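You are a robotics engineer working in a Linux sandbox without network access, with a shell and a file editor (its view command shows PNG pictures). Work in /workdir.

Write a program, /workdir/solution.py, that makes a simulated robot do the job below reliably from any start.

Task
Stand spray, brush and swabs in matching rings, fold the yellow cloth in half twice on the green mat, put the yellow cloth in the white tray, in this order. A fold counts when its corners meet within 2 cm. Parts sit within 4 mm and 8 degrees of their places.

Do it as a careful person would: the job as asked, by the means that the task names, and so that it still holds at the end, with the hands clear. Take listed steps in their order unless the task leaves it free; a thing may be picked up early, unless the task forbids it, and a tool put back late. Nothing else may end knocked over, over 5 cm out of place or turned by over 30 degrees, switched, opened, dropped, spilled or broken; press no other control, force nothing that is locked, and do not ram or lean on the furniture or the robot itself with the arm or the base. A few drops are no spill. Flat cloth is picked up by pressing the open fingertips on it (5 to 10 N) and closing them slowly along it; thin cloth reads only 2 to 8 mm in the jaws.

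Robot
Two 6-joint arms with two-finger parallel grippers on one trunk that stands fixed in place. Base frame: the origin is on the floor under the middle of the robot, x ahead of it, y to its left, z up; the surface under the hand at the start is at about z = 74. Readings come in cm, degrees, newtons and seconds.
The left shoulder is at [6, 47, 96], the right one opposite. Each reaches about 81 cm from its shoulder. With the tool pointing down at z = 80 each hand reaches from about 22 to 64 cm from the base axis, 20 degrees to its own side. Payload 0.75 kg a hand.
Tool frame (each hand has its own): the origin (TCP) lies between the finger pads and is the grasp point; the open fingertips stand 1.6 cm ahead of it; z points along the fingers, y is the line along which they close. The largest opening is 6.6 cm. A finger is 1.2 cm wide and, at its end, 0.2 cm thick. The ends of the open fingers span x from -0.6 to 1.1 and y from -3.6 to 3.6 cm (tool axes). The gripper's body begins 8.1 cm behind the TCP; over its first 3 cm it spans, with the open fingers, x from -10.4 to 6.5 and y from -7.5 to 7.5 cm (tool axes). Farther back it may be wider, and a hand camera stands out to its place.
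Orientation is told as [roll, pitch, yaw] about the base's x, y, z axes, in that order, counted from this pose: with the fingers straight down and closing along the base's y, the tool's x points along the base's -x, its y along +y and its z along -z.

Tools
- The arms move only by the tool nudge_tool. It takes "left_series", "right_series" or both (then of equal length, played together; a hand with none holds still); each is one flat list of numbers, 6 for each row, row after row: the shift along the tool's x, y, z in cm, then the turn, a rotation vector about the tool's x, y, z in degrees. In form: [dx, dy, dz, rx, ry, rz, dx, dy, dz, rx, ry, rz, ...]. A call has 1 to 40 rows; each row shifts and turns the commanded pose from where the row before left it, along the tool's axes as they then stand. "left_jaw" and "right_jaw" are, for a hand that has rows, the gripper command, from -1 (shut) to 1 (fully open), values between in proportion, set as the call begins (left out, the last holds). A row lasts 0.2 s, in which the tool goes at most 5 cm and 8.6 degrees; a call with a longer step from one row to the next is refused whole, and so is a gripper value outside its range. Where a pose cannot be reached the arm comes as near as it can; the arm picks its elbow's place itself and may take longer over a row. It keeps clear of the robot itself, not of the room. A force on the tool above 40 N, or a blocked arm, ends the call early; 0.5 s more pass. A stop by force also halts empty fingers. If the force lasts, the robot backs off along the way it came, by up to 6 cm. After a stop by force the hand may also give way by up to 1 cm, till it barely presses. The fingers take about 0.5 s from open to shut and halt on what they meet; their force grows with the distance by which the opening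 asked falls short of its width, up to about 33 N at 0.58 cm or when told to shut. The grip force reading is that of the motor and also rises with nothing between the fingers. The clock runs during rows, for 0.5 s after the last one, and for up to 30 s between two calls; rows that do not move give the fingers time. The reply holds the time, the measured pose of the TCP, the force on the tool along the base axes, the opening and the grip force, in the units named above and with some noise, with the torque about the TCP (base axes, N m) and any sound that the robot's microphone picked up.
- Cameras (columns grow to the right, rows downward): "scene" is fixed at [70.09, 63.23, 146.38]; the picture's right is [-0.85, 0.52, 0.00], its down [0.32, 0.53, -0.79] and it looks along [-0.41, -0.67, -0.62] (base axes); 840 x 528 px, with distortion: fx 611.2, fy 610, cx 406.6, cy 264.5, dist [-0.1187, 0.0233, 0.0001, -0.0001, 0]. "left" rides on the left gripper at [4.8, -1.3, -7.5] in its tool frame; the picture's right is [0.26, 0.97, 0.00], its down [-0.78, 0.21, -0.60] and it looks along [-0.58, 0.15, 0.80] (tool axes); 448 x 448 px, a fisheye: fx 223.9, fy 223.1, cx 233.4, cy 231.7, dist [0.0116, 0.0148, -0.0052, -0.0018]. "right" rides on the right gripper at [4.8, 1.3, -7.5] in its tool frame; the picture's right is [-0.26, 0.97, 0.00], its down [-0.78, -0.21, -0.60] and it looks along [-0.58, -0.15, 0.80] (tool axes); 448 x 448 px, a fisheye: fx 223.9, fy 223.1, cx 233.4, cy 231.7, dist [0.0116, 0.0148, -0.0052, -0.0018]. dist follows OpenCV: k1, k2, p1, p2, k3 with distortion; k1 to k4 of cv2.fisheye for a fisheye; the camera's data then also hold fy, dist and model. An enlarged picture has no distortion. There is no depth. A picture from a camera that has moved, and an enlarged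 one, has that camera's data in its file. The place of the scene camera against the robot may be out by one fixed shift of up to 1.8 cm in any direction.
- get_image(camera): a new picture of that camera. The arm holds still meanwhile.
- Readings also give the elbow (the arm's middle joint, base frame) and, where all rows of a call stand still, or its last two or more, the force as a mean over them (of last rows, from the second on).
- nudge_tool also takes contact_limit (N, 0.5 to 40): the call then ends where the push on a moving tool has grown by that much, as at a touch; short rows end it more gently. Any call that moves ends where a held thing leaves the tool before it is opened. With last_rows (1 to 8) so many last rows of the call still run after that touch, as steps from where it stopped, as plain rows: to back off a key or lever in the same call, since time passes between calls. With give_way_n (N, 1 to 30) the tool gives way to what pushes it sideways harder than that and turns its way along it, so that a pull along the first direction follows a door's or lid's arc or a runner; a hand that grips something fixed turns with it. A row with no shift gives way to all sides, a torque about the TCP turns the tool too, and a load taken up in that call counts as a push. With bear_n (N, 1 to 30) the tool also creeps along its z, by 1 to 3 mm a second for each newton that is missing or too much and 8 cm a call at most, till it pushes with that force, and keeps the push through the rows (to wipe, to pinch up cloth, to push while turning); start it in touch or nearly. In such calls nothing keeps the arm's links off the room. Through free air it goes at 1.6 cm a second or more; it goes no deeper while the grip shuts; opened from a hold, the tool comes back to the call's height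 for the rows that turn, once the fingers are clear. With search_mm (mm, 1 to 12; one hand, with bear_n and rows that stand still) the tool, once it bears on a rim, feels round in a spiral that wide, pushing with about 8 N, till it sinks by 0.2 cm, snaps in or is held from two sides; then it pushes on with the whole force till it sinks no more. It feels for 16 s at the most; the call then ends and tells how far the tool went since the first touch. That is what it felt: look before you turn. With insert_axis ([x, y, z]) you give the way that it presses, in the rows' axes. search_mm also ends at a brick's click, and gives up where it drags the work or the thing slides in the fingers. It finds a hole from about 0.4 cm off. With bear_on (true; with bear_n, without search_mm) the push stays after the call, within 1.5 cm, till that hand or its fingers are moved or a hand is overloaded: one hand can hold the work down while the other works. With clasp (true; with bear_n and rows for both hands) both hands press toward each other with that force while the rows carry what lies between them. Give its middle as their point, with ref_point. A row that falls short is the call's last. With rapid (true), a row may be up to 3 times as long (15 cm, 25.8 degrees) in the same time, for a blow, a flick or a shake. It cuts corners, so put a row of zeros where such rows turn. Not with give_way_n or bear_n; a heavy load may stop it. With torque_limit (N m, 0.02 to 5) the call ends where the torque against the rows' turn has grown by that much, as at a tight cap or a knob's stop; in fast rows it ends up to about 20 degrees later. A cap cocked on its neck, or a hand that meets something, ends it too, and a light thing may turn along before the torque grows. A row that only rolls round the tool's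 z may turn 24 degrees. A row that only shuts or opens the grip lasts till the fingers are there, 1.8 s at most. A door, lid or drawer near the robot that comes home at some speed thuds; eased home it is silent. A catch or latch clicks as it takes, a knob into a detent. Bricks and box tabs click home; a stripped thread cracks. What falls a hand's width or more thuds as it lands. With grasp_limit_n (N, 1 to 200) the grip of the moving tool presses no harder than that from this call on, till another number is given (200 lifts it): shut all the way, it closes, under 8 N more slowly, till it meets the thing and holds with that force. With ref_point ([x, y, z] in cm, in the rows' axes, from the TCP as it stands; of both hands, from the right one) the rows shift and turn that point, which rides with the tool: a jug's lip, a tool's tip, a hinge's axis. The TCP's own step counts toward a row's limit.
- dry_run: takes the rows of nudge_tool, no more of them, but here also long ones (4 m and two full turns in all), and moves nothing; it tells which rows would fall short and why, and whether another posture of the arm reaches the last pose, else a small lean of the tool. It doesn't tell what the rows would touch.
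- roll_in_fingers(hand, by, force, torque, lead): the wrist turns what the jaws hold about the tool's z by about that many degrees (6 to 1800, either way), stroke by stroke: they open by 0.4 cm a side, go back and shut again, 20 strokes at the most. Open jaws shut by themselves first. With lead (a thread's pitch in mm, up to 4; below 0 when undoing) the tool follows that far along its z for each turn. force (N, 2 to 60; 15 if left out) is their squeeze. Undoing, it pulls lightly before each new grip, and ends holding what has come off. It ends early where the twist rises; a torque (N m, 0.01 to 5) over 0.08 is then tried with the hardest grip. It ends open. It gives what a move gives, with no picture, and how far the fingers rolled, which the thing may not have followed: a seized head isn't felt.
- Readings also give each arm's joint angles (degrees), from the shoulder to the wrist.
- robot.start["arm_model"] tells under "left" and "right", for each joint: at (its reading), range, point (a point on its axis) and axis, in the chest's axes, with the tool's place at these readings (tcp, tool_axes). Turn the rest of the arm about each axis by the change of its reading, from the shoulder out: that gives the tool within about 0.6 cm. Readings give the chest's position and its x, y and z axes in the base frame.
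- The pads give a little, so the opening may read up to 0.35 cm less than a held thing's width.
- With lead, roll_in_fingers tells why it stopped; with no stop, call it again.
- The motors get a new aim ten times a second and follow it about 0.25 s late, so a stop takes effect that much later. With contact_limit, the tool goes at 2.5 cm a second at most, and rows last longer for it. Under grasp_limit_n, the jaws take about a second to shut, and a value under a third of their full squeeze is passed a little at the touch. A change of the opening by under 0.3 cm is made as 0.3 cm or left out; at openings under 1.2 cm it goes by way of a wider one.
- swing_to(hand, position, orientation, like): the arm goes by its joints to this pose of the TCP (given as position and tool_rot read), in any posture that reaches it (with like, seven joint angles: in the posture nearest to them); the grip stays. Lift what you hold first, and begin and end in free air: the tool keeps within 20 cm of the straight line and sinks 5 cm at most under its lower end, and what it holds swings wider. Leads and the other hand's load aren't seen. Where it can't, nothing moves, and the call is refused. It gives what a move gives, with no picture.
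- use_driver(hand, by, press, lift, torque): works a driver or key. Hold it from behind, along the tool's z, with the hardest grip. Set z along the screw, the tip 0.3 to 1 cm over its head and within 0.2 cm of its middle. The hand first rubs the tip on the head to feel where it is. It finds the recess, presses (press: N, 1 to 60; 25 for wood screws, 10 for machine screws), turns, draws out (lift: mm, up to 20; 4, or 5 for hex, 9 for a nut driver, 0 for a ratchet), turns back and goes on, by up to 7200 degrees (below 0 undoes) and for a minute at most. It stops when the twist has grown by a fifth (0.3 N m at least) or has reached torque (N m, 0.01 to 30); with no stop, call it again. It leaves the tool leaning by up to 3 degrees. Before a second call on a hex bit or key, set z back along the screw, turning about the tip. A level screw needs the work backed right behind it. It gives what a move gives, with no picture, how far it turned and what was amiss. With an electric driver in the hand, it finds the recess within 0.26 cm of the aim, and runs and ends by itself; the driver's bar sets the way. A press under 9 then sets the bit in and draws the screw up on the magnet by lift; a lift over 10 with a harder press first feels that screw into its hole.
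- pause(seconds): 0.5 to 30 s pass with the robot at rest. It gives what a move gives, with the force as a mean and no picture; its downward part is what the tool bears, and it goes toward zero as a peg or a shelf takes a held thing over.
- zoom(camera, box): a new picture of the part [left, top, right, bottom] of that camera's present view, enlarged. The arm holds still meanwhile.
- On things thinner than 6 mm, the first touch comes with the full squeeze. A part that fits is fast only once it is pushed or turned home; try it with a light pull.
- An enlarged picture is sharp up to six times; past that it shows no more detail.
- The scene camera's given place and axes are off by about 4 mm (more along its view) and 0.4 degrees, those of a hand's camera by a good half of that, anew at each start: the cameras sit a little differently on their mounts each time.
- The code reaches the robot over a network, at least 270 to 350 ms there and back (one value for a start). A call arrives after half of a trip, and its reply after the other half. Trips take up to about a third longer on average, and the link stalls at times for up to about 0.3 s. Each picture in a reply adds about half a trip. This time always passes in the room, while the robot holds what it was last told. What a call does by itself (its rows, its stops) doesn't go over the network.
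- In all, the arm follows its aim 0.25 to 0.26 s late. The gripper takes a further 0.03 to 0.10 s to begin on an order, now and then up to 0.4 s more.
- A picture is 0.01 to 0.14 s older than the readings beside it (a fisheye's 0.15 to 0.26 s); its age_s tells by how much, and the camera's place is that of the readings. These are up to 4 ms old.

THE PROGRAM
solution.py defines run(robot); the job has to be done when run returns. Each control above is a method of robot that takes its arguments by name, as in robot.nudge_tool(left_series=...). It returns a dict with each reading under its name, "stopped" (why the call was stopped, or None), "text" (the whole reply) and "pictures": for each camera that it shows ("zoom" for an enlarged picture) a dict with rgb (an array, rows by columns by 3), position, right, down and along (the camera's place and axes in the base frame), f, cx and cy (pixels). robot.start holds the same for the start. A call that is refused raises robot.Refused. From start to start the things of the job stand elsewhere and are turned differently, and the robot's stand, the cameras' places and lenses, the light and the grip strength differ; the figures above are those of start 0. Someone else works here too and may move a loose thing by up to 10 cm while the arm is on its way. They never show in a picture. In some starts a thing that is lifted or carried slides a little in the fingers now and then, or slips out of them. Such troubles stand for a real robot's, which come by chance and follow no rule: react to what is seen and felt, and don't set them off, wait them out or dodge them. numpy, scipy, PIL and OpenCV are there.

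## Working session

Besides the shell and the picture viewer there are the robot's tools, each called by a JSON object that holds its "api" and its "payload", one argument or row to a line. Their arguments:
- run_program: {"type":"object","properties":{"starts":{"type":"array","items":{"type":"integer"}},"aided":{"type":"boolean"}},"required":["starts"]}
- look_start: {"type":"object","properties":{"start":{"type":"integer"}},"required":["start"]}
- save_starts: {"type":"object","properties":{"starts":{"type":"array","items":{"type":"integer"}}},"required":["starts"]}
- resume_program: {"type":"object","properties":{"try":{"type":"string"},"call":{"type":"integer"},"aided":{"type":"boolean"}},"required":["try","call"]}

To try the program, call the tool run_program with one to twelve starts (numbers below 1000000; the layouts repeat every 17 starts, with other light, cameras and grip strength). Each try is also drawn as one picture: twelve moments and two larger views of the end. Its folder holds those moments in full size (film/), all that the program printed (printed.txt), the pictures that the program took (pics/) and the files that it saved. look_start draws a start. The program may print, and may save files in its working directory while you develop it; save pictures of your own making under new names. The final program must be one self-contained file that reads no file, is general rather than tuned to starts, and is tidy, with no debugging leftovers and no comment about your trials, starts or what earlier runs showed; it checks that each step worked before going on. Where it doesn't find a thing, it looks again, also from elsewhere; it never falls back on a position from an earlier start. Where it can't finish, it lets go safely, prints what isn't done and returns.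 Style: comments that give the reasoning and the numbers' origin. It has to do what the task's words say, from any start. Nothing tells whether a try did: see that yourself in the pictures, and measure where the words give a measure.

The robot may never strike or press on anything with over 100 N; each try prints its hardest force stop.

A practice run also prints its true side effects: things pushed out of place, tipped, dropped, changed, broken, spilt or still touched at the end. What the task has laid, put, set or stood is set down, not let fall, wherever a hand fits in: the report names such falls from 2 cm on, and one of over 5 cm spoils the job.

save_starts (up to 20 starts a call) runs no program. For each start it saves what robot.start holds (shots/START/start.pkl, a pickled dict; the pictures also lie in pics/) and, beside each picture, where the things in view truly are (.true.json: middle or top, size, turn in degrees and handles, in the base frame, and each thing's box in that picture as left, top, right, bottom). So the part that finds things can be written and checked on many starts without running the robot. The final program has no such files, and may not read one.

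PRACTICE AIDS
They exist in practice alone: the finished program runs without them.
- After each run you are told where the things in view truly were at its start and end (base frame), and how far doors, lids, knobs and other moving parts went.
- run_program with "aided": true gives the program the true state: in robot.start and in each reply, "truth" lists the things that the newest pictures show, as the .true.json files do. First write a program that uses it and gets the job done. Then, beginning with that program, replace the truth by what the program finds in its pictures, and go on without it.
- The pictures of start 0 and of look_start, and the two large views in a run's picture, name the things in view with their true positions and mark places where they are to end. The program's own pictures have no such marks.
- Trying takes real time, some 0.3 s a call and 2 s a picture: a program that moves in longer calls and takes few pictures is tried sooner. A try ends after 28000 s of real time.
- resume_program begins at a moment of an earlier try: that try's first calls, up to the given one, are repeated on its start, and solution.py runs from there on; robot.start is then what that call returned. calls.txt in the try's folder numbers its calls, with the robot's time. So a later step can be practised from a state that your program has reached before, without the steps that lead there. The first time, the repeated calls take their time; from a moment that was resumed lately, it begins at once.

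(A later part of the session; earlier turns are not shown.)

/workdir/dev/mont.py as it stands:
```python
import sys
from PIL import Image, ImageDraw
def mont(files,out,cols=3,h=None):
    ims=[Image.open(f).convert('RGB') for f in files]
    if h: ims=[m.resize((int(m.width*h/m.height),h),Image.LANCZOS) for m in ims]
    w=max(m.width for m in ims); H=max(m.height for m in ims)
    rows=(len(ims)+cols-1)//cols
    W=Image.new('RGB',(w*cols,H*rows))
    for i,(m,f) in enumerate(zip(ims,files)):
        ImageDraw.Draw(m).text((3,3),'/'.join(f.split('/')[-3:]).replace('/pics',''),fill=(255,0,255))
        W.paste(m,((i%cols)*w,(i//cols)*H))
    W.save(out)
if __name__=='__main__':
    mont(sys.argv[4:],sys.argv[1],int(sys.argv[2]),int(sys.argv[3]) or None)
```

{"api": "run_program", "payload": {
  "starts": [0,19,37,55,74,92,110,128,146,164,182,202],
  "aided": true
}}

```text
start 0: the program ran to its end; ended at 228 s after 133 calls; force stops 0; side effects: none; picture: runs/031_start0/film.png
truly, at the start (base frame, cm): screen spray middle [61.4, -45.0, 79.6], turned 40.0 degrees; dust brush middle [69.0, -16.5, 78.2], turned 88.0 degrees; swab tube middle [67.9, -31.0, 78.0], turned -88.0 degrees; yellow cloth middle [46.0, 7.0, 74.3], its own corners [[27.6, 22.0, 74.3], [31.1, -10.2, 74.3], [63.3, -7.4, 74.3], [59.8, 24.8, 74.3]], 100% lying open; green mat top [47.3, 8.0, 74.2], turned 90.0 degrees; white tray top [39.1, -25.0, 74.4], turned 90.0 degrees; battery cell middle [34.8, -43.0, 75.5], turned -90.0 degrees; battery cell middle [38.8, -43.0, 75.5], turned 90.0 degrees; white tray middle [41.8, -25.0, 75.7], turned -90.0 degrees; battery cell middle [42.8, -43.0, 75.5], turned 90.0 degrees; battery cell middle [46.8, -43.0, 75.5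], turned -90.0 degrees; cell rest middle [44.8, -43.0, 74.5], turned -90.0 degrees; battery cell middle [50.8, -43.0, 75.5], turned -90.0 degrees; battery cell middle [54.8, -43.0, 75.5], turned 90.0 degrees; lower battery shell middle [44.8, -64.0, 74.6], turned -90.0 degrees
truly, at the end (base frame, cm): screen spray middle [61.4, -45.0, 79.6], turned 40.0 degrees; dust brush middle [69.0, -16.5, 78.2], turned 88.0 degrees; swab tube middle [67.9, -31.0, 78.0], turned -88.0 degrees; yellow cloth middle [41.3, -26.0, 74.9], its own corners [[35.5, -16.1, 74.7], [34.5, -17.0, 75.1], [33.9, -19.5, 76.4], [36.1, -17.1, 74.5]], 27% lying open; green mat top [47.3, 8.0, 74.2], turned 90.0 degrees; white tray top [39.9, -25.3, 74.4], turned 89.0 degrees; white tray middle [42.6, -25.4, 75.7], turned -91.0 degrees; battery cell middle [46.8, -43.0, 75.5], turned -90.0 degrees; battery cell middle [42.8, -43.0, 75.5], turned 90.0 degrees; battery cell middle [50.8, -43.0, 75.5], turned -90.0 degrees; cell rest middle [44.8, -43.0, 74.5], turned -90.0 degrees; battery cell middle [38.8, -43.0, 75.5], turned 90.0 degrees; battery cell middle [54.8, -43.0, 75.5], turned 90.0 degrees; battery cell middle [34.8, -43.0, 75.5], turned -90.0 degrees; port board middle [48.8, 58.8, 75.6], turned -90.0 degrees; loudspeaker middle [54.7, 58.8, 75.7], turned -90.0 degrees

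start 19: the program ran to its end; ended at 213 s after 122 calls; force stops 0; side effects: none; picture: runs/031_start19/film.png
truly, at the start (base frame, cm): screen spray middle [71.4, -23.9, 79.6], turned 0.0 degrees; dust brush middle [58.7, -35.9, 78.2], turned -178.0 degrees; swab tube middle [58.8, -26.3, 78.0], turned -145.0 degrees; yellow cloth middle [50.5, -1.5, 74.3], its own corners [[31.9, 13.1, 74.3], [35.9, -18.9, 74.3], [68.0, -15.5, 74.3], [64.0, 16.5, 74.3]], 100% lying open; green mat top [47.3, -2.0, 74.2], turned 90.0 degrees; white tray top [39.1, -35.0, 74.4], turned 90.0 degrees; white tray middle [41.8, -35.0, 75.7], turned -90.0 degrees; battery cell middle [38.8, -53.0, 75.5], turned 90.0 degrees; battery cell middle [42.8, -53.0, 75.5], turned 90.0 degrees; battery cell middle [34.8, -53.0, 75.5], turned -90.0 degrees; battery cell middle [46.8, -53.0, 75.5], turned -90.0 degrees; cell rest middle [44.8, -53.0, 74.5], turned -90.0 degrees; battery cell middle [50.8, -53.0, 75.5], turned -90.0 degrees; battery cell middle [54.8, -53.0, 75.5], turned 90.0 degrees; lower battery shell middle [44.8, -74.0, 74.6], turned -90.0 degrees
truly, at the end (base frame, cm): screen spray middle [71.4, -23.9, 79.6], turned 0.0 degrees; dust brush middle [58.7, -35.9, 78.2], turned -178.0 degrees; swab tube middle [58.8, -26.3, 78.0], turned -145.0 degrees; yellow cloth middle [40.5, -34.9, 74.9], its own corners [[34.0, -25.1, 75.9], [34.3, -26.6, 75.1], [34.0, -28.2, 76.4], [34.4, -25.8, 74.6]], 27% lying open; green mat top [47.3, -2.0, 74.2], turned 90.0 degrees; white tray top [39.1, -35.0, 74.4], turned 90.0 degrees; white tray middle [41.8, -35.0, 75.7], turned -90.0 degrees; battery cell middle [38.8, -53.0, 75.5], turned 90.0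 degrees; battery cell middle [34.8, -53.0, 75.5], turned -90.0 degrees; battery cell middle [42.8, -53.0, 75.5], turned 90.0 degrees; battery cell middle [46.8, -53.0, 75.5], turned -90.0 degrees; cell rest middle [44.8, -53.0, 74.5], turned -90.0 degrees; battery cell middle [50.8, -53.0, 75.5], turned -90.0 degrees; battery cell middle [54.8, -53.0, 75.5], turned 90.0 degrees; port board middle [48.8, 48.8, 75.6], turned -90.0 degrees; lower battery shell middle [44.8, -74.0, 74.6], turned -90.0 degrees

start 37: the program ran to its end; ended at 211 s after 122 calls; force stops 0; side effects: none; picture: runs/031_start37/film.png
truly, at the start (base frame, cm): screen spray middle [63.0, -22.0, 79.6], turned 85.0 degrees; dust brush middle [58.3, -20.8, 78.2], turned 3.0 degrees; swab tube middle [67.3, -28.1, 78.0], turned 127.0 degrees; yellow cloth middle [45.0, 7.6, 74.3], its own corners [[26.8, 22.7, 74.3], [30.0, -9.4, 74.3], [62.2, -6.9, 74.3], [58.9, 25.3, 74.3]], 100% lying open; green mat top [47.3, 8.0, 74.2], turned 90.0 degrees; white tray top [39.1, -25.0, 74.4], turned 90.0 degrees; white tray middle [41.8, -25.0, 75.7], turned -90.0 degrees; battery cell middle [42.8, -43.0, 75.5], turned 90.0 degrees; battery cell middle [38.8, -43.0, 75.5], turned 90.0 degrees; battery cell middle [46.8, -43.0, 75.5], turned -90.0 degrees; battery cell middle [34.8, -43.0, 75.5], turned -90.0 degrees; cell rest middle [44.8, -43.0, 74.5], turned -90.0 degrees; battery cell middle [50.8, -43.0, 75.5], turned -90.0 degrees; battery cell middle [54.8, -43.0, 75.5], turned 90.0 degrees
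truly, at the end (base frame, cm): screen spray middle [63.0, -22.0, 79.6], turned 85.0 degrees; dust brush middle [58.3, -20.8, 78.2], turned 3.0 degrees; swab tube middle [67.3, -28.1, 78.0], turned 127.0 degrees; yellow cloth middle [40.1, -25.7, 74.9], its own corners [[33.4, -15.6, 74.7], [33.4, -17.7, 74.9], [33.6, -19.1, 76.3], [34.1, -17.0, 74.5]], 27% lying open; green mat top [47.3, 8.0, 74.2], turned 90.0 degrees; white tray top [39.1, -25.0, 74.4], turned 90.0 degrees; white tray middle [41.8, -25.0, 75.7], turned -90.0 degrees; battery cell middle [38.8, -43.0, 75.5], turned 90.0 degrees; battery cell middle [42.8, -43.0, 75.5], turned 90.0 degrees; battery cell middle [34.8, -43.0, 75.5], turned -90.0 degrees; battery cell middle [46.8, -43.0, 75.5], turned -90.0 degrees; cell rest middle [44.8, -43.0, 74.5], turned -90.0 degrees; battery cell middle [50.8, -43.0, 75.5], turned -90.0 degrees; battery cell middle [54.8, -43.0, 75.5], turned 90.0 degrees; port board middle [48.8, 58.8, 75.6], turned -90.0 degrees; lower battery shell middle [44.8, -64.0, 74.6], turned -90.0 degrees

start 55: the program ran to its end; ended at 207 s after 121 calls; force stops 0; side effects: none; picture: runs/031_start55/film.png
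truly, at the start (base frame, cm): screen spray middle [63.7, -40.5, 79.6], turned -136.0 degrees; dust brush middle [59.7, -25.6, 78.2], turned -145.0 degrees; swab tube middle [68.8, -22.5, 78.0], turned -136.0 degrees; yellow cloth middle [47.5, 6.2, 74.3], its own corners [[29.7, 21.9, 74.3], [32.0, -10.4, 74.3], [64.2, -8.8, 74.3], [62.0, 23.4, 74.3]], 100% lying open; green mat top [47.3, 3.0, 74.2], turned 90.0 degrees; white tray top [39.1, -30.0, 74.4], turned 90.0 degrees; white tray middle [41.8, -30.0, 75.7], turned -90.0 degrees; battery cell middle [38.8, -48.0, 75.5], turned 90.0 degrees; battery cell middle [42.8, -48.0, 75.5], turned 90.0 degrees; battery cell middle [34.8, -48.0, 75.5], turned -90.0 degrees; battery cell middle [46.8, -48.0, 75.5], turned -90.0 degrees; cell rest middle [44.8, -48.0, 74.5], turned -90.0 degrees; battery cell middle [50.8, -48.0, 75.5], turned -90.0 degrees; battery cell middle [54.8, -48.0, 75.5], turned 90.0 degrees
truly, at the end (base frame, cm): screen spray middle [63.7, -40.5, 79.6], turned -136.0 degrees; dust brush middle [59.7, -25.6, 78.2], turned -145.0 degrees; swab tube middle [68.8, -22.5, 78.0], turned -136.0 degrees; yellow cloth middle [41.0, -30.2, 74.9], its own corners [[35.0, -20.1, 75.7], [33.8, -22.9, 74.9], [33.9, -23.7, 76.4], [34.9, -21.1, 74.7]], 27% lying open; green mat top [47.3, 3.0, 74.2], turned 90.0 degrees; white tray top [39.1, -30.0, 74.4], turned 90.0 degrees; white tray middle [41.8, -30.0, 75.7], turned -90.0 degrees; battery cell middle [46.8, -48.0, 75.5], turned -90.0 degrees; battery cell middle [42.8, -48.0, 75.5], turned 90.0 degrees; battery cell middle [50.8, -48.0, 75.5], turned -90.0 degrees; cell rest middle [44.8, -48.0, 74.5], turned -90.0 degrees; battery cell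 middle [38.8, -48.0, 75.5], turned 90.0 degrees; battery cell middle [54.8, -48.0, 75.5], turned 90.0 degrees; battery cell middle [34.8, -48.0, 75.5], turned -90.0 degrees; port board middle [48.8, 53.8, 75.6], turned -90.0 degrees; loudspeaker middle [54.7, 53.8, 75.7], turned -90.0 degrees

start 74: the program ran to its end; ended at 284 s after 164 calls; force stops 0; side effects: none; picture: runs/031_start74/film.png
truly, at the start (base frame, cm): screen spray middle [61.7, -24.2, 79.6], turned 8.0 degrees; dust brush middle [62.6, -29.8, 78.2], turned 40.0 degrees; swab tube middle [70.8, -25.1, 78.0], turned -26.0 degrees; yellow cloth middle [49.1, 4.6, 74.3], its own corners [[30.7, 19.5, 74.3], [34.2, -12.6, 74.3], [66.4, -9.7, 74.3], [62.9, 22.4, 74.3]], 100% lying open; green mat top [47.3, 8.0, 74.2], turned 90.0 degrees; white tray top [39.1, -25.0, 74.4], turned 90.0 degrees; battery cell middle [38.8, -43.0, 75.5], turned 90.0 degrees; battery cell middle [42.8, -43.0, 75.5], turned 90.0 degrees; white tray middle [41.8, -25.0, 75.7], turned -90.0 degrees; battery cell middle [34.8, -43.0, 75.5], turned -90.0 degrees; battery cell middle [46.8, -43.0, 75.5], turned -90.0 degrees; cell rest middle [44.8, -43.0, 74.5], turned -90.0 degrees; battery cell middle [50.8, -43.0, 75.5], turned -90.0 degrees; battery cell middle [54.8, -43.0, 75.5], turned 90.0 degrees; lower battery shell middle [44.8, -64.0, 74.6], turned -90.0 degrees
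truly, at the end (base frame, cm): screen spray middle [61.7, -24.2, 79.6], turned 8.0 degrees; dust brush middle [62.6, -29.8, 78.2], turned 40.0 degrees; swab tube middle [70.8, -25.1, 78.0], turned -26.0 degrees; yellow cloth middle [39.1, -26.6, 74.9], its own corners [[31.1, -18.8, 74.8], [32.9, -19.3, 75.9], [29.9, -21.7, 76.3], [32.2, -17.2, 74.6]], 28% lying open; green mat top [47.3, 8.0, 74.2], turned 90.0 degrees; white tray top [39.1, -25.0, 74.4], turned 90.0 degrees; white tray middle [41.8, -25.0, 75.7], turned -90.0 degrees; battery cell middle [38.8, -43.0, 75.5], turned 90.0 degrees; battery cell middle [34.8, -43.0, 75.5], turned -90.0 degrees; battery cell middle [42.8, -43.0, 75.5], turned 90.0 degrees; battery cell middle [46.8, -43.0, 75.5], turned -90.0 degrees; cell rest middle [44.8, -43.0, 74.5], turned -90.0 degrees; battery cell middle [50.8, -43.0, 75.5], turned -90.0 degrees; battery cell middle [54.8, -43.0, 75.5], turned 90.0 degrees; port board middle [48.8, 58.8, 75.6], turned -90.0 degrees; loudspeaker middle [54.7, 58.8, 75.7], turned -90.0 degrees

start 92: the program ran to its end; ended at 211 s after 124 calls; force stops 0; side effects: none; picture: runs/031_start92/film.png
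truly, at the start (base frame, cm): screen spray middle [67.1, -28.9, 79.6], turned -89.0 degrees; dust brush middle [61.1, -39.8, 78.2], turned 88.0 degrees; swab tube middle [60.5, -25.8, 78.0], turned -92.0 degrees; yellow cloth middle [49.2, 7.8, 74.3], its own corners [[32.6, 24.6, 74.3], [32.7, -7.7, 74.3], [65.0, -8.3, 74.3], [64.9, 24.0, 74.3]], 100% lying open; green mat top [47.3, 8.0, 74.2], turned 90.0 degrees; white tray top [39.1, -25.0, 74.4], turned 90.0 degrees; battery cell middle [42.8, -43.0, 75.5], turned 90.0 degrees; battery cell middle [38.8, -43.0, 75.5], turned 90.0 degrees; battery cell middle [46.8, -43.0, 75.5], turned -90.0 degrees; white tray middle [41.8, -25.0, 75.7], turned -90.0 degrees; battery cell middle [34.8, -43.0, 75.5], turned -90.0 degrees; battery cell middle [50.8, -43.0, 75.5], turned -90.0 degrees; cell rest middle [44.8, -43.0, 74.5], turned -90.0 degrees; battery cell middle [54.8, -43.0, 75.5], turned 90.0 degrees; lower battery shell middle [44.8, -64.0, 74.6], turned -90.0 degrees
truly, at the end (base frame, cm): screen spray middle [67.1, -28.9, 79.6], turned -89.0 degrees; dust brush middle [61.1, -39.8, 78.2], turned 88.0 degrees; swab tube middle [60.5, -25.8, 78.0], turned -92.0 degrees; yellow cloth middle [39.4, -24.9, 74.9], its own corners [[31.7, -15.5, 74.7], [32.8, -17.8, 74.9], [31.2, -19.1, 76.2], [32.0, -16.6, 74.5]], 27% lying open; green mat top [47.3, 8.0, 74.2], turned 90.0 degrees; white tray top [39.1, -25.0, 74.4], turned 90.0 degrees; white tray middle [41.8, -25.0, 75.7], turned -90.0 degrees; battery cell middle [38.8, -43.0, 75.5], turned 90.0 degrees; battery cell middle [42.8, -43.0, 75.5], turned 90.0 degrees; battery cell middle [34.8, -43.0, 75.5], turned -90.0 degrees; battery cell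 middle [46.8, -43.0, 75.5], turned -90.0 degrees; cell rest middle [44.8, -43.0, 74.5], turned -90.0 degrees; battery cell middle [50.8, -43.0, 75.5], turned -90.0 degrees; battery cell middle [54.8, -43.0, 75.5], turned 90.0 degrees; port board middle [48.8, 58.8, 75.6], turned -90.0 degrees; loudspeaker middle [54.7, 58.8, 75.7], turned -90.0 degrees

start 110: the program ran to its end; ended at 118 s after 64 calls; force stops 0; side effects: none; picture: runs/031_start110/film.png
truly, at the start (base frame, cm): screen spray middle [59.1, -27.2, 79.6], turned 175.0 degrees; dust brush middle [71.4, -20.6, 78.2], turned 16.0 degrees; swab tube middle [63.7, -17.4, 78.0], turned 33.0 degrees; yellow cloth middle [46.0, 5.9, 74.3], its own corners [[28.0, 21.3, 74.3], [30.7, -10.9, 74.3], [62.9, -8.9, 74.3], [60.3, 23.3, 74.3]], 100% lying open; green mat top [47.3, 8.0, 74.2], turned 90.0 degrees; white tray top [39.1, -25.0, 74.4], turned 90.0 degrees; white tray middle [41.8, -25.0, 75.7], turned -90.0 degrees; battery cell middle [38.8, -43.0, 75.5], turned 90.0 degrees; battery cell middle [34.8, -43.0, 75.5], turned -90.0 degrees; battery cell middle [42.8, -43.0, 75.5], turned 90.0 degrees; battery cell middle [46.8, -43.0, 75.5], turned -90.0 degrees; cell rest middle [44.8, -43.0, 74.5], turned -90.0 degrees; battery cell middle [50.8, -43.0, 75.5], turned -90.0 degrees; battery cell middle [54.8, -43.0, 75.5], turned 90.0 degrees
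truly, at the end (base frame, cm): screen spray middle [59.1, -27.2, 79.6], turned 175.0 degrees; dust brush middle [71.4, -20.6, 78.2], turned 16.0 degrees; swab tube middle [63.7, -17.4, 78.0], turned 33.0 degrees; yellow cloth middle [45.9, 7.2, 74.4], its own corners [[31.0, 23.3, 74.3], [30.6, -8.9, 74.3], [62.5, -7.4, 74.3], [57.4, 24.5, 74.3]], 94% lying open; green mat top [47.3, 8.0, 74.2], turned 90.0 degrees; white tray top [39.1, -25.0, 74.4], turned 90.0 degrees; white tray middle [41.8, -25.0, 75.7], turned -90.0 degrees; battery cell middle [34.8, -43.0, 75.5], turned -90.0 degrees; battery cell middle [38.8, -43.0, 75.5], turned 90.0 degrees; battery cell middle [42.8, -43.0, 75.5], turned 90.0 degrees; battery cell middle [46.8, -43.0, 75.5], turned -90.0 degrees; cell rest middle [44.8, -43.0, 74.5], turned -90.0 degrees; battery cell middle [50.8, -43.0, 75.5], turned -90.0 degrees

start 128: the program ran to its end; ended at 221 s after 137 calls; force stops 0; side effects: none; picture: runs/031_start128/film.png
truly, at the start (base frame, cm): screen spray middle [60.0, -22.8, 79.6], turned 149.0 degrees; dust brush middle [60.8, -35.2, 78.2], turned -93.0 degrees; swab tube middle [68.4, -33.7, 78.0], turned -13.0 degrees; yellow cloth middle [45.0, 10.9, 74.3], its own corners [[26.7, 25.9, 74.3], [30.1, -6.2, 74.3], [62.2, -3.5, 74.3], [58.8, 28.6, 74.3]], 100% lying open; green mat top [47.3, 8.0, 74.2], turned 90.0 degrees; white tray top [39.1, -25.0, 74.4], turned 90.0 degrees; battery cell middle [42.8, -43.0, 75.5], turned 90.0 degrees; battery cell middle [38.8, -43.0, 75.5], turned 90.0 degrees; battery cell middle [46.8, -43.0, 75.5], turned -90.0 degrees; battery cell middle [34.8, -43.0, 75.5], turned -90.0 degrees; cell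 rest middle [44.8, -43.0, 74.5], turned -90.0 degrees; battery cell middle [50.8, -43.0, 75.5], turned -90.0 degrees; battery cell middle [54.8, -43.0, 75.5], turned 90.0 degrees; white tray middle [41.8, -25.0, 75.7], turned -90.0 degrees; lower battery shell middle [44.8, -64.0, 74.6], turned -90.0 degrees; upper battery shell middle [56.3, -64.0, 74.7], turned -90.0 degrees
truly, at the end (base frame, cm): screen spray middle [60.0, -22.8, 79.6], turned 149.0 degrees; dust brush middle [60.8, -35.2, 78.2], turned -93.0 degrees; swab tube middle [68.4, -33.7, 78.0], turned -13.0 degrees; yellow cloth middle [41.7, -26.9, 74.9], its own corners [[36.4, -17.7, 74.7], [34.9, -17.7, 75.0], [34.6, -18.8, 76.2], [37.3, -18.3, 74.5]], 27% lying open; green mat top [47.3, 8.0, 74.2], turned 90.0 degrees; white tray top [40.5, -25.8, 74.4], turned 89.0 degrees; white tray middle [43.2, -25.8, 75.7], turned -91.0 degrees; battery cell middle [46.8, -43.0, 75.5], turned -90.0 degrees; battery cell middle [42.8, -43.0, 75.5], turned 90.0 degrees; battery cell middle [50.8, -43.0, 75.5], turned -90.0 degrees; cell rest middle [44.8, -43.0, 74.5], turned -90.0 degrees; battery cell middle [38.8, -43.0, 75.5], turned 90.0 degrees; battery cell middle [54.8, -43.0, 75.5], turned 90.0 degrees; battery cell middle [34.8, -43.0, 75.5], turned -90.0 degrees; port board middle [48.8, 58.8, 75.6], turned -90.0 degrees; phone battery middle [48.7, 65.4, 75.7], turned -90.0 degrees

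start 146: the program ran to its end; ended at 122 s after 64 calls; force stops 0; side effects: none; picture: runs/031_start146/film.png
truly, at the start (base frame, cm): screen spray middle [68.1, -14.7, 79.6], turned 152.0 degrees; dust brush middle [72.3, -28.3, 78.2], turned -13.0 degrees; swab tube middle [62.2, -30.9, 78.0], turned -96.0 degrees; yellow cloth middle [45.4, 7.4, 74.3], its own corners [[27.6, 23.0, 74.3], [29.9, -9.2, 74.3], [62.2, -7.6, 74.3], [59.8, 24.7, 74.3]], 100% lying open; green mat top [47.3, 8.0, 74.2], turned 90.0 degrees; white tray top [39.1, -25.0, 74.4], turned 90.0 degrees; white tray middle [41.8, -25.0, 75.7], turned -90.0 degrees; battery cell middle [38.8, -43.0, 75.5], turned 90.0 degrees; battery cell middle [34.8, -43.0, 75.5], turned -90.0 degrees; battery cell middle [42.8, -43.0, 75.5], turned 90.0 degrees; battery cell middle [46.8, -43.0, 75.5], turned -90.0 degrees; cell rest middle [44.8, -43.0, 74.5], turned -90.0 degrees; battery cell middle [50.8, -43.0, 75.5], turned -90.0 degrees; battery cell middle [54.8, -43.0, 75.5], turned 90.0 degrees
truly, at the end (base frame, cm): screen spray middle [68.1, -14.7, 79.6], turned 152.0 degrees; dust brush middle [72.3, -28.3, 78.2], turned -13.0 degrees; swab tube middle [62.2, -30.9, 78.0], turned -96.0 degrees; yellow cloth middle [44.3, 8.2, 74.4], its own corners [[28.0, 23.2, 74.3], [30.0, -9.2, 74.3], [62.1, -5.3, 74.3], [56.1, 26.5, 74.3]], 97% lying open; green mat top [47.3, 8.0, 74.2], turned 90.0 degrees; white tray top [39.1, -25.0, 74.4], turned 90.0 degrees; white tray middle [41.8, -25.0, 75.7], turned -90.0 degrees; battery cell middle [34.8, -43.0, 75.5], turned -90.0 degrees; battery cell middle [38.8, -43.0, 75.5], turned 90.0 degrees; battery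 cell middle [42.8, -43.0, 75.5], turned 90.0 degrees; battery cell middle [46.8, -43.0, 75.5], turned -90.0 degrees; cell rest middle [44.8, -43.0, 74.5], turned -90.0 degrees; battery cell middle [50.8, -43.0, 75.5], turned -90.0 degrees; battery cell middle [54.8, -43.0, 75.5], turned 90.0 degrees

start 164: the program ran to its end; ended at 234 s after 136 calls; force stops 3, the hardest at 50 N; side effects: none; picture: runs/031_start164/film.png
truly, at the start (base frame, cm): screen spray middle [59.4, -21.9, 79.6], turned -11.0 degrees; dust brush middle [61.1, -36.8, 78.2], turned 155.0 degrees; swab tube middle [58.9, -27.8, 78.0], turned -26.0 degrees; yellow cloth middle [45.3, 7.2, 74.3], its own corners [[26.5, 21.6, 74.3], [31.0, -10.4, 74.3], [63.0, -6.6, 74.3], [58.5, 25.4, 74.3]], 100% lying open; green mat top [47.3, 8.0, 74.2], turned 90.0 degrees; white tray top [39.1, -25.0, 74.4], turned 90.0 degrees; battery cell middle [38.8, -43.0, 75.5], turned 90.0 degrees; battery cell middle [34.8, -43.0, 75.5], turned -90.0 degrees; battery cell middle [42.8, -43.0, 75.5], turned 90.0 degrees; white tray middle [41.8, -25.0, 75.7], turned -90.0 degrees; battery cell middle [46.8, -43.0, 75.5], turned -90.0 degrees; cell rest middle [44.8, -43.0, 74.5], turned -90.0 degrees; battery cell middle [50.8, -43.0, 75.5], turned -90.0 degrees; battery cell middle [54.8, -43.0, 75.5], turned 90.0 degrees; lower battery shell middle [44.8, -64.0, 74.6], turned -90.0 degrees
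truly, at the end (base frame, cm): screen spray middle [59.4, -21.9, 79.6], turned -11.0 degrees; dust brush middle [61.1, -36.8, 78.2], turned 155.0 degrees; swab tube middle [58.9, -27.8, 78.0], turned -26.0 degrees; yellow cloth middle [40.0, -28.7, 75.0], its own corners [[32.0, -20.2, 74.7], [33.6, -21.4, 76.1], [34.2, -23.4, 76.3], [33.6, -19.0, 74.6]], 27% lying open; green mat top [47.3, 8.0, 74.2], turned 90.0 degrees; white tray top [40.7, -25.6, 74.4], turned 88.0 degrees; battery cell middle [38.8, -43.0, 75.5], turned 90.0 degrees; battery cell middle [42.8, -43.0, 75.5], turned 90.0 degrees; white tray middle [43.4, -25.7, 75.7], turned -92.0 degrees; battery cell middle [34.8, -43.0, 75.5], turned -90.0 degrees; battery cell middle [46.8, -43.0, 75.5], turned -90.0 degrees; cell rest middle [44.8, -43.0, 74.5], turned -90.0 degrees; battery cell middle [50.8, -43.0, 75.5], turned -90.0 degrees; battery cell middle [54.8, -43.0, 75.5], turned 90.0 degrees; port board middle [48.8, 58.8, 75.6], turned -90.0 degrees; lower battery shell middle [44.8, -64.0, 74.6], turned -90.0 degrees

start 182: the program ran to its end; ended at 327 s after 179 calls; force stops 0; side effects: none; picture: runs/031_start182/film.png
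truly, at the start (base frame, cm): screen spray middle [67.5, -30.7, 79.6], turned 66.0 degrees; dust brush middle [62.2, -31.6, 78.2], turned 88.0 degrees; swab tube middle [62.9, -17.7, 78.0], turned 175.0 degrees; yellow cloth middle [49.0, 7.6, 74.3], its own corners [[30.0, 21.7, 74.3], [34.9, -10.2, 74.3], [66.9, -6.0, 74.3], [62.0, 26.0, 74.3]], 100% lying open; green mat top [47.3, 8.0, 74.2], turned 90.0 degrees; white tray top [39.1, -25.0, 74.4], turned 90.0 degrees; battery cell middle [46.8, -43.0, 75.5], turned -90.0 degrees; battery cell middle [50.8, -43.0, 75.5], turned -90.0 degrees; battery cell middle [42.8, -43.0, 75.5], turned 90.0 degrees; battery cell middle [54.8, -43.0, 75.5], turned 90.0 degrees; battery cell middle [38.8, -43.0, 75.5], turned 90.0 degrees; cell rest middle [44.8, -43.0, 74.5], turned -90.0 degrees; battery cell middle [34.8, -43.0, 75.5], turned -90.0 degrees; white tray middle [41.8, -25.0, 75.7], turned -90.0 degrees; lower battery shell middle [44.8, -64.0, 74.6], turned -90.0 degrees; upper battery shell middle [56.3, -64.0, 74.7], turned -90.0 degrees
truly, at the end (base frame, cm): screen spray middle [67.5, -30.7, 79.6], turned 66.0 degrees; dust brush middle [62.2, -31.6, 78.2], turned 88.0 degrees; swab tube middle [62.9, -17.7, 78.0], turned 175.0 degrees; yellow cloth middle [40.6, -25.6, 74.9], its own corners [[30.0, -18.9, 74.5], [33.5, -15.8, 75.1], [31.6, -21.8, 74.7], [38.8, -15.4, 74.8]], 30% lying open; green mat top [47.3, 8.0, 74.2], turned 90.0 degrees; white tray top [39.3, -25.1, 74.4], turned 90.0 degrees; white tray middle [42.0, -25.1, 75.7], turned -90.0 degrees; battery cell middle [46.8, -43.0, 75.5], turned -90.0 degrees; battery cell middle [42.8, -43.0, 75.5], turned 90.0 degrees; battery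 cell middle [50.8, -43.0, 75.5], turned -90.0 degrees; cell rest middle [44.8, -43.0, 74.5], turned -90.0 degrees; battery cell middle [38.8, -43.0, 75.5], turned 90.0 degrees; battery cell middle [54.8, -43.0, 75.5], turned 90.0 degrees; battery cell middle [34.8, -43.0, 75.5], turned -90.0 degrees; port board middle [48.8, 58.8, 75.6], turned -90.0 degrees; phone battery middle [48.7, 65.4, 75.7], turned -90.0 degrees

start 202: the program ran to its end; ended at 279 s after 164 calls; force stops 2, the hardest at 45 N; side effects: none; picture: runs/031_start202/film.png
truly, at the start (base frame, cm): screen spray middle [65.6, -42.1, 79.6], turned 99.0 degrees; dust brush middle [62.4, -29.7, 78.2], turned -149.0 degrees; swab tube middle [59.4, -42.3, 78.0], turned 51.0 degrees; yellow cloth middle [46.4, 0.3, 74.3], its own corners [[29.2, 16.6, 74.3], [30.3, -15.7, 74.3], [62.6, -15.3, 74.3], [61.5, 17.0, 74.3]], 100% lying open; green mat top [47.3, -2.0, 74.2], turned 90.0 degrees; white tray top [39.1, -35.0, 74.4], turned 90.0 degrees; minus contact middle [35.6, -93.1, 75.5], turned -90.0 degrees; bridge contact middle [42.2, -93.1, 75.5], turned -90.0 degrees; lower battery shell middle [44.8, -74.0, 74.6], turned -90.0 degrees; contact rest middle [44.8, -95.5, 74.5], turned -90.0 degrees; battery cell middle [34.8, -53.0, 75.5], turned -90.0 degrees; battery cell middle [38.8, -53.0, 75.5], turned 90.0 degrees; white tray middle [41.8, -35.0, 75.7], turned -90.0 degrees; battery cell middle [42.8, -53.0, 75.5], turned 90.0 degrees; upper battery shell middle [56.3, -74.0, 74.7], turned -90.0 degrees; cell rest middle [44.8, -53.0, 74.5], turned -90.0 degrees
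truly, at the end (base frame, cm): screen spray middle [65.6, -42.1, 79.6], turned 99.0 degrees; dust brush middle [62.4, -29.7, 78.2], turned -149.0 degrees; swab tube middle [59.4, -42.3, 78.0], turned 51.0 degrees; yellow cloth middle [39.9, -34.2, 75.0], its own corners [[29.5, -26.6, 74.5], [33.9, -23.6, 76.7], [32.2, -30.3, 74.7], [38.4, -25.1, 75.5]], 30% lying open; green mat top [47.3, -2.0, 74.2], turned 90.0 degrees; white tray top [39.1, -35.0, 74.4], turned 90.0 degrees; white tray middle [41.8, -35.0, 75.7], turned -90.0 degrees; battery cell middle [38.8, -53.0, 75.5], turned 90.0 degrees; battery cell middle [34.8, -53.0, 75.5], turned -90.0 degrees; battery cell middle [42.8, -53.0, 75.5], turned 90.0 degrees; battery cell middle [46.8, -53.0, 75.5], turned -90.0 degrees; cell rest middle [44.8, -53.0, 74.5], turned -90.0 degrees; battery cell middle [50.8, -53.0, 75.5], turned -90.0 degrees; battery cell middle [54.8, -53.0, 75.5], turned 90.0 degrees; port board middle [48.8, 48.8, 75.6], turned -90.0 degrees; lower battery shell middle [44.8, -74.0, 74.6], turned -90.0 degrees
```

```bash
cd /workdir; cat > dev/g.sh <<'E'
#!/bin/bash
# usage: g.sh RUN regex [width]  -- lines in start order, compact
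for d in $(ls -d /workdir/runs/$1_start* | sort -t t -k3 -n); do echo "== $(basename $d)"; grep -E "$2" $d/out.txt | sed -E "s/^#([0-9]+) t=[0-9]+ +/\1 /; s/'//g; s/  +/ /g; s/\[ /[/g; s/ \]/]/g; s/np.float64//g" | cut -c1-${3:-170}; done
E
chmod +x dev/g.sh; dev/g.sh 031 ' V |NIP|FOLD1|opened|FOLD2|TRAY|gripped|TROUBLE|Trouble|EMPTY' 150 | sed 's/e: 3.0, e2: 2.4, H: 9, d: 4.0, roll: 11, lean: 20, //'; grep -h 'text:' runs/031_*/out.txt | sed 's/^#[0-9]* t=[0-9]*//' | sed 's/[0-9][0-9.]* cm/N cm/g; s/[0-9][0-9.]* deg/N deg/g; s/row [0-9]*/row N/g' | cut -c1-200 | sort | uniq -c | sort -rn | head
```

```text
== 031_start0
0 V {free: A, pull: 0, over: -1.0, skew: 8, T: (20, 2.2, 4), HT: 7}
17 NIP left 0 [0.29] 0.29 0.27 aim err -0.17 ASYM 0.40 span 28.9
26 NIP right 0 [0.25] 0.25 0.25 aim err 0.07 ASYM -0.00 span 29.3
37 FOLD1 c0 [62. 13.1 74.5] 0-3 [1.4 0.6 0.2] 1-2 [1.2 0.3 0.2] top 75.8
50 EMPTY
86 opened x [1.2 -2.2 -4.2] y [0.7 1.1 0.9] z [0.2 4.5 2.8] max 6.0 top 78.8
89 FOLD2 x [1.2 0.6 -1.6] y [0.7 1.7 1.3] z [0.2 0.5 1.9] max 3.3 top 76.3
117 gripped x [1.2 0.4 -1.9] y [0.7 1.7 1.3] z [0.2 0.6 1.9] max 3.6 top 77.6
133 TRAY x [1. 0.1 -2.4] y [0.6 1.6 2.2] z [0.2 0.6 1.9] max 4.1 top 76.7
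== 031_start19
0 V {free: B, pull: 0, over: -1.0, skew: 8, T: (14, 2.6, 5), HT: 7}
17 NIP left 0 [0.26] 0.2 0.2 aim err -0.16 ASYM -0.05 span 28.5
26 NIP right 0 [0.26] 0.26 0.23 aim err -0.09 ASYM 0.15 span 29.2
38 FOLD1 c0 [62.9 12.1 74.4] 0-3 [1.8 0.5 0.1] 1-2 [1.5 0.1 0.1] top 75.6
74 opened x [1.5 1.1 0.1] y [0.8 -0.1 0.] z [0.1 0.4 1.9] max 2.4 top 77.7
77 FOLD2 x [1.5 1.2 -0.2] y [0.7 -0.1 -0.2] z [0.1 0.4 1.9] max 2.6 top 77.4
106 gripped x [1.5 1.1 -0.7] y [0.7 0. -0.2] z [0.1 0.4 2.] max 3.1 top 77.6
122 TRAY x [0.7 -0.8 -2.4] y [0.4 0.1 0.4] z [1.3 0.5 1.8] max 3.1 top 77.2
== 031_start37
0 V {free: C, pull: 0, over: -1.0, skew: 8, T: (20, 2.2, 4), HT: 7}
17 NIP left 0 [0.27] 0.24 0.24 aim err -0.01 ASYM 0.18 span 28.8
26 NIP right 0 [0.27] 0.24 0.24 aim err 0.08 ASYM -0.12 span 29.0
37 FOLD1 c0 [62. 14.1 74.4] 0-3 [2.1 0.8 0.1] 1-2 [1.7 0.1 0.2] top 75.8
74 opened x [2. 1.2 -0.4] y [0.8 -0.1 -0.6] z [0.1 0.3 1.9] max 3.3 top 76.4
77 FOLD2 x [2. 1.2 -0.4] y [0.8 -0.1 -0.6] z [0.1 0.3 1.9] max 3.3 top 76.4
106 gripped x [1.9 0.3 -1.3] y [0.9 0.2 -0.3] z [0. 0.4 1.9] max 3.9 top 78.2
122 TRAY x [1.4 -0.7 -2.1] y [0.7 0.7 0.6] z [0.2 0.4 1.8] max 3.9 top 76.8
== 031_start55
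0 V {free: A, pull: 6, over: -1.0, skew: 8, T: (14, 2.6, 5), HT: 7}
17 NIP left 0 [1.6] 0.29 0.27 aim err -0.06 ASYM -0.08 span 28.9
26 NIP right 0 [0.27] 0.27 0.27 aim err 0.24 ASYM -0.01 span 29.1
37 FOLD1 c0 [62.8 12.6 74.4] 0-3 [1.6 0. 0.1] 1-2 [1.7 0.3 0.1] top 75.9
74 opened x [1.5 -2.3 -4.1] y [0.1 0.3 -0.1] z [0.1 3.6 2.2] max 6.0 top 78.3
77 FOLD2 x [1.5 -0.5 -0.7] y [0.1 0.8 -0.1] z [0.1 0.4 1.8] max 2.8 top 76.9
105 gripped x [1.6 -0.5 -0.9] y [0.1 0.8 0.1] z [0.1 0.4 1.8] max 3.0 top 78.0
121 TRAY x [1. -1.8 -2.6] y [-0.1 1.1 1.] z [1. 0.2 1.7] max 3.8 top 77.3
== 031_start74
0 V {free: B, pull: 6, over: -1.0, skew: 8, T: (20, 2.2, 4), HT: 7}
17 NIP left 0 [0.0] 0.0 0.0 aim err -0.04 ASYM -0.80 span 31.7
31 NIP left 1 [0.89] 0.89 0.0 aim err -0.28 ASYM 0.70 span 28.3
45 NIP left 2 [0.43] 0.43 0.2 aim err 0.64 ASYM -0.28 span 27.4
54 NIP right 0 [0.66] 0.66 0.23 aim err 0.03 ASYM 0.80 span 29.3
69 NIP right 1 [0.26] 0.23 0.2 aim err 0.36 ASYM 0.22 span 27.6
80 FOLD1 c0 [62.4 11.6 74.5] 0-3 [-0.2 1. 0.2] 1-2 [-0.5 -2.8 0.1] top 76.8
117 opened x [-1.4 -1.5 -3.3] y [1. -0.7 2.] z [0.2 1.4 1.8] max 4.2 top 77.1
120 FOLD2 x [-1.4 -1.5 -3.6] y [1. -0.7 1.9] z [0.2 1.5 2.1] max 4.6 top 77.2
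148 gripped x [-1.5 -1.7 -4.1] y [0.9 -0.8 1.9] z [0.1 1.4 1.9] max 4.9 top 78.1
164 TRAY x [-1.5 -2.1 -4.4] y [1.2 -0.6 2.5] z [0.2 1.3 1.7] max 5.3 top 77.2
== 031_start92
0 V {free: C, pull: 6, over: -1.0, skew: 8, T: (14, 2.6, 5), HT: 7}
17 NIP left 0 [0.26] 0.2 0.2 aim err 0.05 ASYM 0.21 span 28.9
26 NIP right 0 [1.17] 0.32 0.27 aim err 0.17 ASYM 0.39 span 27.8
37 FOLD1 c0 [62. 13.4 74.4] 0-3 [1.4 0.8 0.1] 1-2 [1.3 -1.4 0.2] top 76.5
76 opened x [1. 0.1 -2.7] y [0.6 -0.6 1.2] z [0.2 1.6 2.] max 4.2 top 78.2
79 FOLD2 x [1. 0.3 -1.4] y [0.6 -0.4 1.] z [0.2 0.4 1.9] max 3.0 top 76.7
108 gripped x [1.3 0.4 -1.4] y [0.5 -0.4 0.9] z [0.1 0.4 1.9] max 3.3 top 78.1
124 TRAY x [1.1 -1.2 -2.5] y [0.3 -0.8 0.8] z [0.2 0.4 1.7] max 3.9 top 76.9
== 031_start110
0 V {free: A, pull: 0, over: -1.0, skew: -8, T: (20, 2.2, 4), HT: 7}
17 NIP left 0 [1.1] 0.68 0.21 aim err -0.22 ASYM 1.37 span 27.9
31 NIP left 1 [0.26] 0.21 0.21 aim err 0.03 ASYM -0.96 span 26.2
45 NIP left 2 [0.0] 0.0 0.0 aim err 0.07 ASYM -0.29 span 26.1
59 NIP left 3 [0.0] 0.0 0.0 aim err 0.05 ASYM -0.36 span 26.4
64 TROUBLE Traceback (most recent call last):
 raise Trouble(no nip)
<run_path>.Trouble: no nip
== 031_start128
0 V {free: B, pull: 0, over: -1.0, skew: -8, T: (14, 2.6, 5), HT: 7}
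17 NIP left 0 [1.06] 0.24 0.24 aim err -0.17 ASYM 0.19 span 28.1
27 NIP right 0 [0.26] 0.26 0.26 aim err 0.40 ASYM 0.12 span 28.1
38 FOLD1 c0 [61.6 13.7 74.5] 0-3 [0.6 0.8 0.2] 1-2 [0.5 0.4 0.1] top 75.8
51 EMPTY
87 opened x [1.1 1.7 -0.7] y [1. 2.2 2.1] z [0.1 0.6 1.9] max 2.9 top 77.7
90 FOLD2 x [1.1 1.7 0.3] y [1. 2.2 1.9] z [0.2 0.6 1.9] max 2.8 top 76.5
121 gripped x [1.2 1.5 0.1] y [0.9 2.2 2.] z [0.2 0.6 1.9] max 2.8 top 77.8
137 TRAY x [0.6 0.6 -0.5] y [0.9 2.4 2.7] z [0.2 0.5 1.7] max 3.2 top 76.9
== 031_start146
0 V {free: C, pull: 0, over: -1.0, skew: -8, T: (20, 2.2, 4), HT: 7}
17 NIP left 0 [0.0] 0.0 0.0 aim err -0.21 ASYM 0.39 span 31.4
31 NIP left 1 [0.07] 0.1 0.03 aim err 0.39 ASYM -0.31 span 30.3
45 NIP left 2 [0.0] 0.0 0.0 aim err -0.16 ASYM -0.11 span 29.4
59 NIP left 3 [0.0] 0.0 0.0 aim err -0.07 ASYM -0.42 span 29.1
64 TROUBLE Traceback (most recent call last):
 raise Trouble(no nip)
<run_path>.Trouble: no nip
== 031_start164
0 V {free: A, pull: 6, over: -1.0, skew: -8, T: (14, 2.6, 5), HT: 7}
17 NIP left 0 [0.27] 0.27 0.26 aim err -0.10 ASYM -0.06 span 28.0
26 NIP right 0 [0.26] 0.2 0.2 aim err 0.17 ASYM -0.39 span 28.9
37 FOLD1 c0 [61.5 14. 74.5] 0-3 [0.6 0.8 0.2] 1-2 [0.5 0.2 0.1] top 75.8
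50 EMPTY
87 opened x [-0.8 -7. -6.9] y [1.6 0.4 -0.2] z [0.2 3.3 2.6] max 7.8 top 78.7
90 FOLD2 x [-0.8 -3.1 -4.5] y [1.6 0.7 -0.1] z [0.2 1.6 1.8] max 4.8 top 77.7
120 gripped x [-0.6 -2.3 -4.5] y [1.7 0.4 0.1] z [0.1 1.6 1.7] max 4.8 top 77.7
136 TRAY x [-1. -2.4 -4.4] y [1.7 0.2 -0.2] z [0.1 1.5 1.7] max 4.8 top 77.7
== 031_start182
0 V {free: B, pull: 6, over: -1.0, skew: -8, T: (20, 2.2, 4), HT: 7}
17 NIP left 0 [0.0] 0.0 0.0 aim err -0.15 ASYM 0.97 span 31.7
31 NIP left 1 [0.0] 0.0 0.0 aim err 0.15 ASYM 0.21 span 30.2
45 NIP left 2 [0.0] 0.0 0.0 aim err 0.42 ASYM 0.18 span 28.8
59 NIP left 3 [0.26] 0.26 0.24 aim err 0.35 ASYM -1.29 span 25.8
68 NIP right 0 [0.26] 0.26 0.26 aim err 0.20 ASYM -0.25 span 28.5
79 FOLD1 c0 [62.3 14.8 74.3] 0-3 [-1. 5.1 -0.1] 1-2 [-1.4 0.3 0.] top 76.6
92 EMPTY
131 opened x [-4.8 -0.9 -14.8] y [8.6 5.2 -2.9] z [-0.1 0.5 2.4] max 16.1 top 78.0
134 FOLD2 x [-4.8 -0.9 -14.8] y [8.6 5.2 -3.3] z [-0.1 0.5 1.9] max 16.3 top 77.2
163 gripped x [-4.2 -0.5 -14.1] y [9. 5.2 -2.4] z [-0.1 0.5 2.3] max 15.7 top 78.4
179 TRAY x [-3.7 -0.5 -6.6] y [8.7 5.3 7.] z [-0.3 0.3 -0.1] max 9.6 top 77.5
== 031_start202
0 V {free: C, pull: 6, over: -1.0, skew: -8, T: (14, 2.6, 5), HT: 7}
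17 NIP left 0 [0.34] 0.0 0.0 aim err -0.14 ASYM 0.64 span 31.3
31 NIP left 1 [1.12] 0.7 0.22 aim err 0.37 ASYM 0.96 span 26.8
45 NIP left 2 [0.26] 0.22 0.22 aim err 0.15 ASYM -1.59 span 24.4
54 NIP right 0 [0.58] 0.58 0.22 aim err 0.17 ASYM 0.13 span 28.6
66 FOLD1 c0 [60.4 16.5 74.3] 0-3 [-2. 8.5 -0.1] 1-2 [-2.5 0.5 0.] top 76.7
79 EMPTY
118 opened x [-3.7 -9.4 -9.5] y [8.8 4.5 4.6] z [-0.1 1.1 0.8] max 10.6 top 77.5
121 FOLD2 x [-3.7 -10. -9.7] y [8.7 3.8 4.5] z [-0.1 2.2 0.9] max 10.9 top 77.5
148 gripped x [-2.9 -9.2 -8.8] y [9. 3.7 5.] z [-0.1 2.9 0.9] max 10.3 top 78.2
164 TRAY x [-1.5 1.5 -5.2] y [8.9 4.5 6.2] z [-1. 1.2 -0.8] max 9.1 top 77.2
     40     text: None ['stops so far: 2, the hardest at 45 N']
     27     text: None ['stops so far: 3, the hardest at 50 N']
     12     text: stopped in row N (left hand): the held thing left the tool; the commanded pose is now the measured one ['stopped in row N (left hand): the held thing left the tool; the commanded pose is now
      5     text: None ['left hand out of reach, approached as far as the arm can: row N (row N: the arm is stretched; short by N cm and N degrees)']
      4     text: None ['right hand out of reach, approached as far as the arm can: row N (row N: joint 6 at its end (1 is at the shoulder); short by N cm and N degrees)']
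      2     text: None ['stops so far: 1, the hardest at 40 N']
      1     text: stopped in row N (right hand): the force on the tool passed its limit at 50 N (the readings are from after the stop); the commanded pose is now the measured one ['stops so far: 2, the hardes
      1     text: stopped in row N (right hand): the force on the tool passed its limit at 40 N (the readings are from after the stop); the commanded pose is now the measured one ['stops so far: 3, the hardes
      1     text: stopped in row N (right hand): the force on the tool passed its limit at 40 N (the readings are from after the stop); the commanded pose is now the measured one ['stops so far: 1, the hardes
      1     text: stopped in row N (left hand): the held thing left the tool; the commanded pose is now the measured one ['stops so far: 2, the hardest at 45 N', 'stopped in row N (left hand): the held thing 
```

```bash
cd /workdir; python3 dev/mont.py /tmp/m.png 5 330 $(for s in 19 37 55; do ls runs/031_start$s/dbg_*{both,down2,FOLD2_left,TRAY}.png; ls runs/031_start$s/dbg_*pinch.png | head -1; done); dev/g.sh 031 'touch|swept|PINCHED|insets|pinched|pulled|half|near|moved|rolls' 170 | sed -n '/start19$/,/start74$/p'
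```

```text
== 031_start19
12 touch left 0 [0.02 -0.19 -0.26] [-5.2, 4.6, 12.5]
21 touch right 0 [-0.09 -0.02 -0.14] [-7.3, -5.6, 10.2]
44 touch left -34 [0.19 -0.18 -0.25] [-2.9, 6.3, 7.4]
44 touch right -20 [0.11 0.22 -0.33] [-2.3, -7.3, 7.6]
51 swept (0.2, 0.2, 0.0, -0.0, -0.0, -0.3) (0.3, 0.2, 0.0, 0.2, 0.0, -0.6) [0.26, 0.29]
56 PINCHED left 0 -34 0.26 d 4.2 c1 [0.9 -2.5 2.9] c2 [1. -2.4 0.1]
58 PINCHED right 0 -20 0.29 d 4.1 c1 [0.8 -12. 3.5] c2 [0.9 -12. 0.7]
58 insets [3.46 -3.39 0.] [2.63 -12.5 0.] wide 14.9
61 pinched c0 [62.5 12.3 74.4] 0-3 [1.4 0.8 0.1] 1-2 [0.1 0. 2.8] top 78.9
61 rolls [8, 30]
63 half c0 [62.5 12.3 74.4] 0-3 [1.4 0.8 0.1] 1-2 [0.2 0.1 2.7] top 87.7
68 near c0 [62.5 12.3 74.4] 0-3 [1.4 0.8 0.1] 1-2 [0.2 0.1 2.7] top 83.9
71 moved [0. 0. 0.] miss [0.3 0.01 0.26] [0.05 0.07 0.24] 0.26 0.29 c1 [0.7 -2.4 3.] c2 [0.9 -2.3 0.2]
95 touch right 32 [0.34 0.2 -0.31] [-2.7, -3.6, 6.5]
100 swept (0.2, 0.3, 0.3, -0.3) [0.87]
106 PINCHED right 0 32 0.72 d 2.9
== 031_start37
12 touch left 0 [0.09 -0.08 -0.21] [-2.1, 0.9, 11.7]
21 touch right 0 [-0.07 0.01 -0.24] [-8.2, -8.8, 10.6]
43 touch left -40 [-0.06 0.19 -0.53] [0.1, 0.6, 2.9]
43 touch right -20 [0.25 0.23 -0.21] [-6.0, -10.3, 9.4]
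50 swept (0.1, 0.2, -0.1, -0.1, -0.1, -0.3) (0.2, 0.2, 0.2, 0.2, -0.0, -0.5) [0.32, 0.27]
55 PINCHED left 0 -40 0.3 d 3.9 c1 [-0.1 -1.9 2.1] c2 [0.1 -2. 0.3]
57 PINCHED right 0 -20 0.27 d 4.3 c1 [0.8 -12.1 2.] c2 [0.8 -12.2 0.2]
57 insets [3.06 -2.81 0.] [3.38 -12.85 0.] wide 15.5
60 pinched c0 [61.8 14.2 74.4] 0-3 [1.9 0.9 0.1] 1-2 [0. -0.1 1.8] top 77.2
60 rolls [0, 38]
62 half c0 [61.8 14.2 74.4] 0-3 [1.9 0.9 0.1] 1-2 [0.3 -0.2 1.7] top 86.1
67 near c0 [61.8 14.2 74.4] 0-3 [1.9 0.9 0.1] 1-2 [0.3 -0.1 1.7] top 82.7
70 moved [0.1 -0.1 0.] miss [0.15 -0.06 0.15] [0.26 0.03 0.21] 0.3 0.27 c1 [-0.7 -1.9 2.4] c2 [-0.3 -2. 0.7]
95 touch right 22 [0.3 0.17 -0.] [-6.7, -9.7, 5.4]
100 swept (0.2, 0.3, 0.1, -0.2) [0.32]
106 PINCHED right 0 22 0.32 d 2.5
== 031_start55
12 touch left 0 [0.05 -0.07 -0.01] [0.3, -0.9, 9.8]
21 touch right 0 [0.13 0.07 0.46] [-6.2, -7.0, 10.5]
43 touch left -36 [0.34 0.04 0.1] [-4.8, 7.6, 12.5]
43 touch right -20 [-0.05 0.16 0.1] [-2.7, -6.5, 8.1]
50 swept (0.3, 0.1, 0.1, 0.1, 0.0, -0.2) (0.3, 0.4, 0.2, -0.2, -0.2, -0.2) [0.3, 0.67]
55 PINCHED left 0 -36 0.3 d 4.3 c1 [0.7 -2.9 2.9] c2 [0.7 -2.4 0.8]
57 PINCHED right 0 -20 0.27 d 3.9 c1 [-0.2 -13.4 2.5] c2 [-0.2 -12.9 0.4]
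57 insets [3.87 -3.19 0.] [2.71 -13.29 0.] wide 15.7
60 pinched c0 [62.7 12.7 74.4] 0-3 [1.5 0.2 0.1] 1-2 [0.1 0.5 2.2] top 78.2
62 pulled c0 [56.8 13. 74.4] 0-3 [1.5 -0. 0.1] 1-2 [0.5 0.5 2.1] top 80.6
62 rolls [0, 14]
64 half c0 [56.7 13.1 74.4] 0-3 [1.5 0.1 0.1] 1-2 [0.7 0.6 1.9] top 88.3
69 near c0 [56.7 13.1 74.4] 0-3 [1.5 0.1 0.1] 1-2 [0.7 0.5 2.] top 83.8
72 moved [0. 0. 0.] miss [0.19 -0.16 0.37] [0.06 0.21 0.3] 0.3 0.27 c1 [0. -3.3 2.4] c2 [0.6 -2.6 0.5]
95 touch right 20 [0.29 0.21 0.4] [-4.6, -8.1, 5.9]
100 swept (0.2, 0.3, 0.2, -0.3) [0.76]
105 PINCHED right 0 20 0.34 d 2.9
== 031_start74
```

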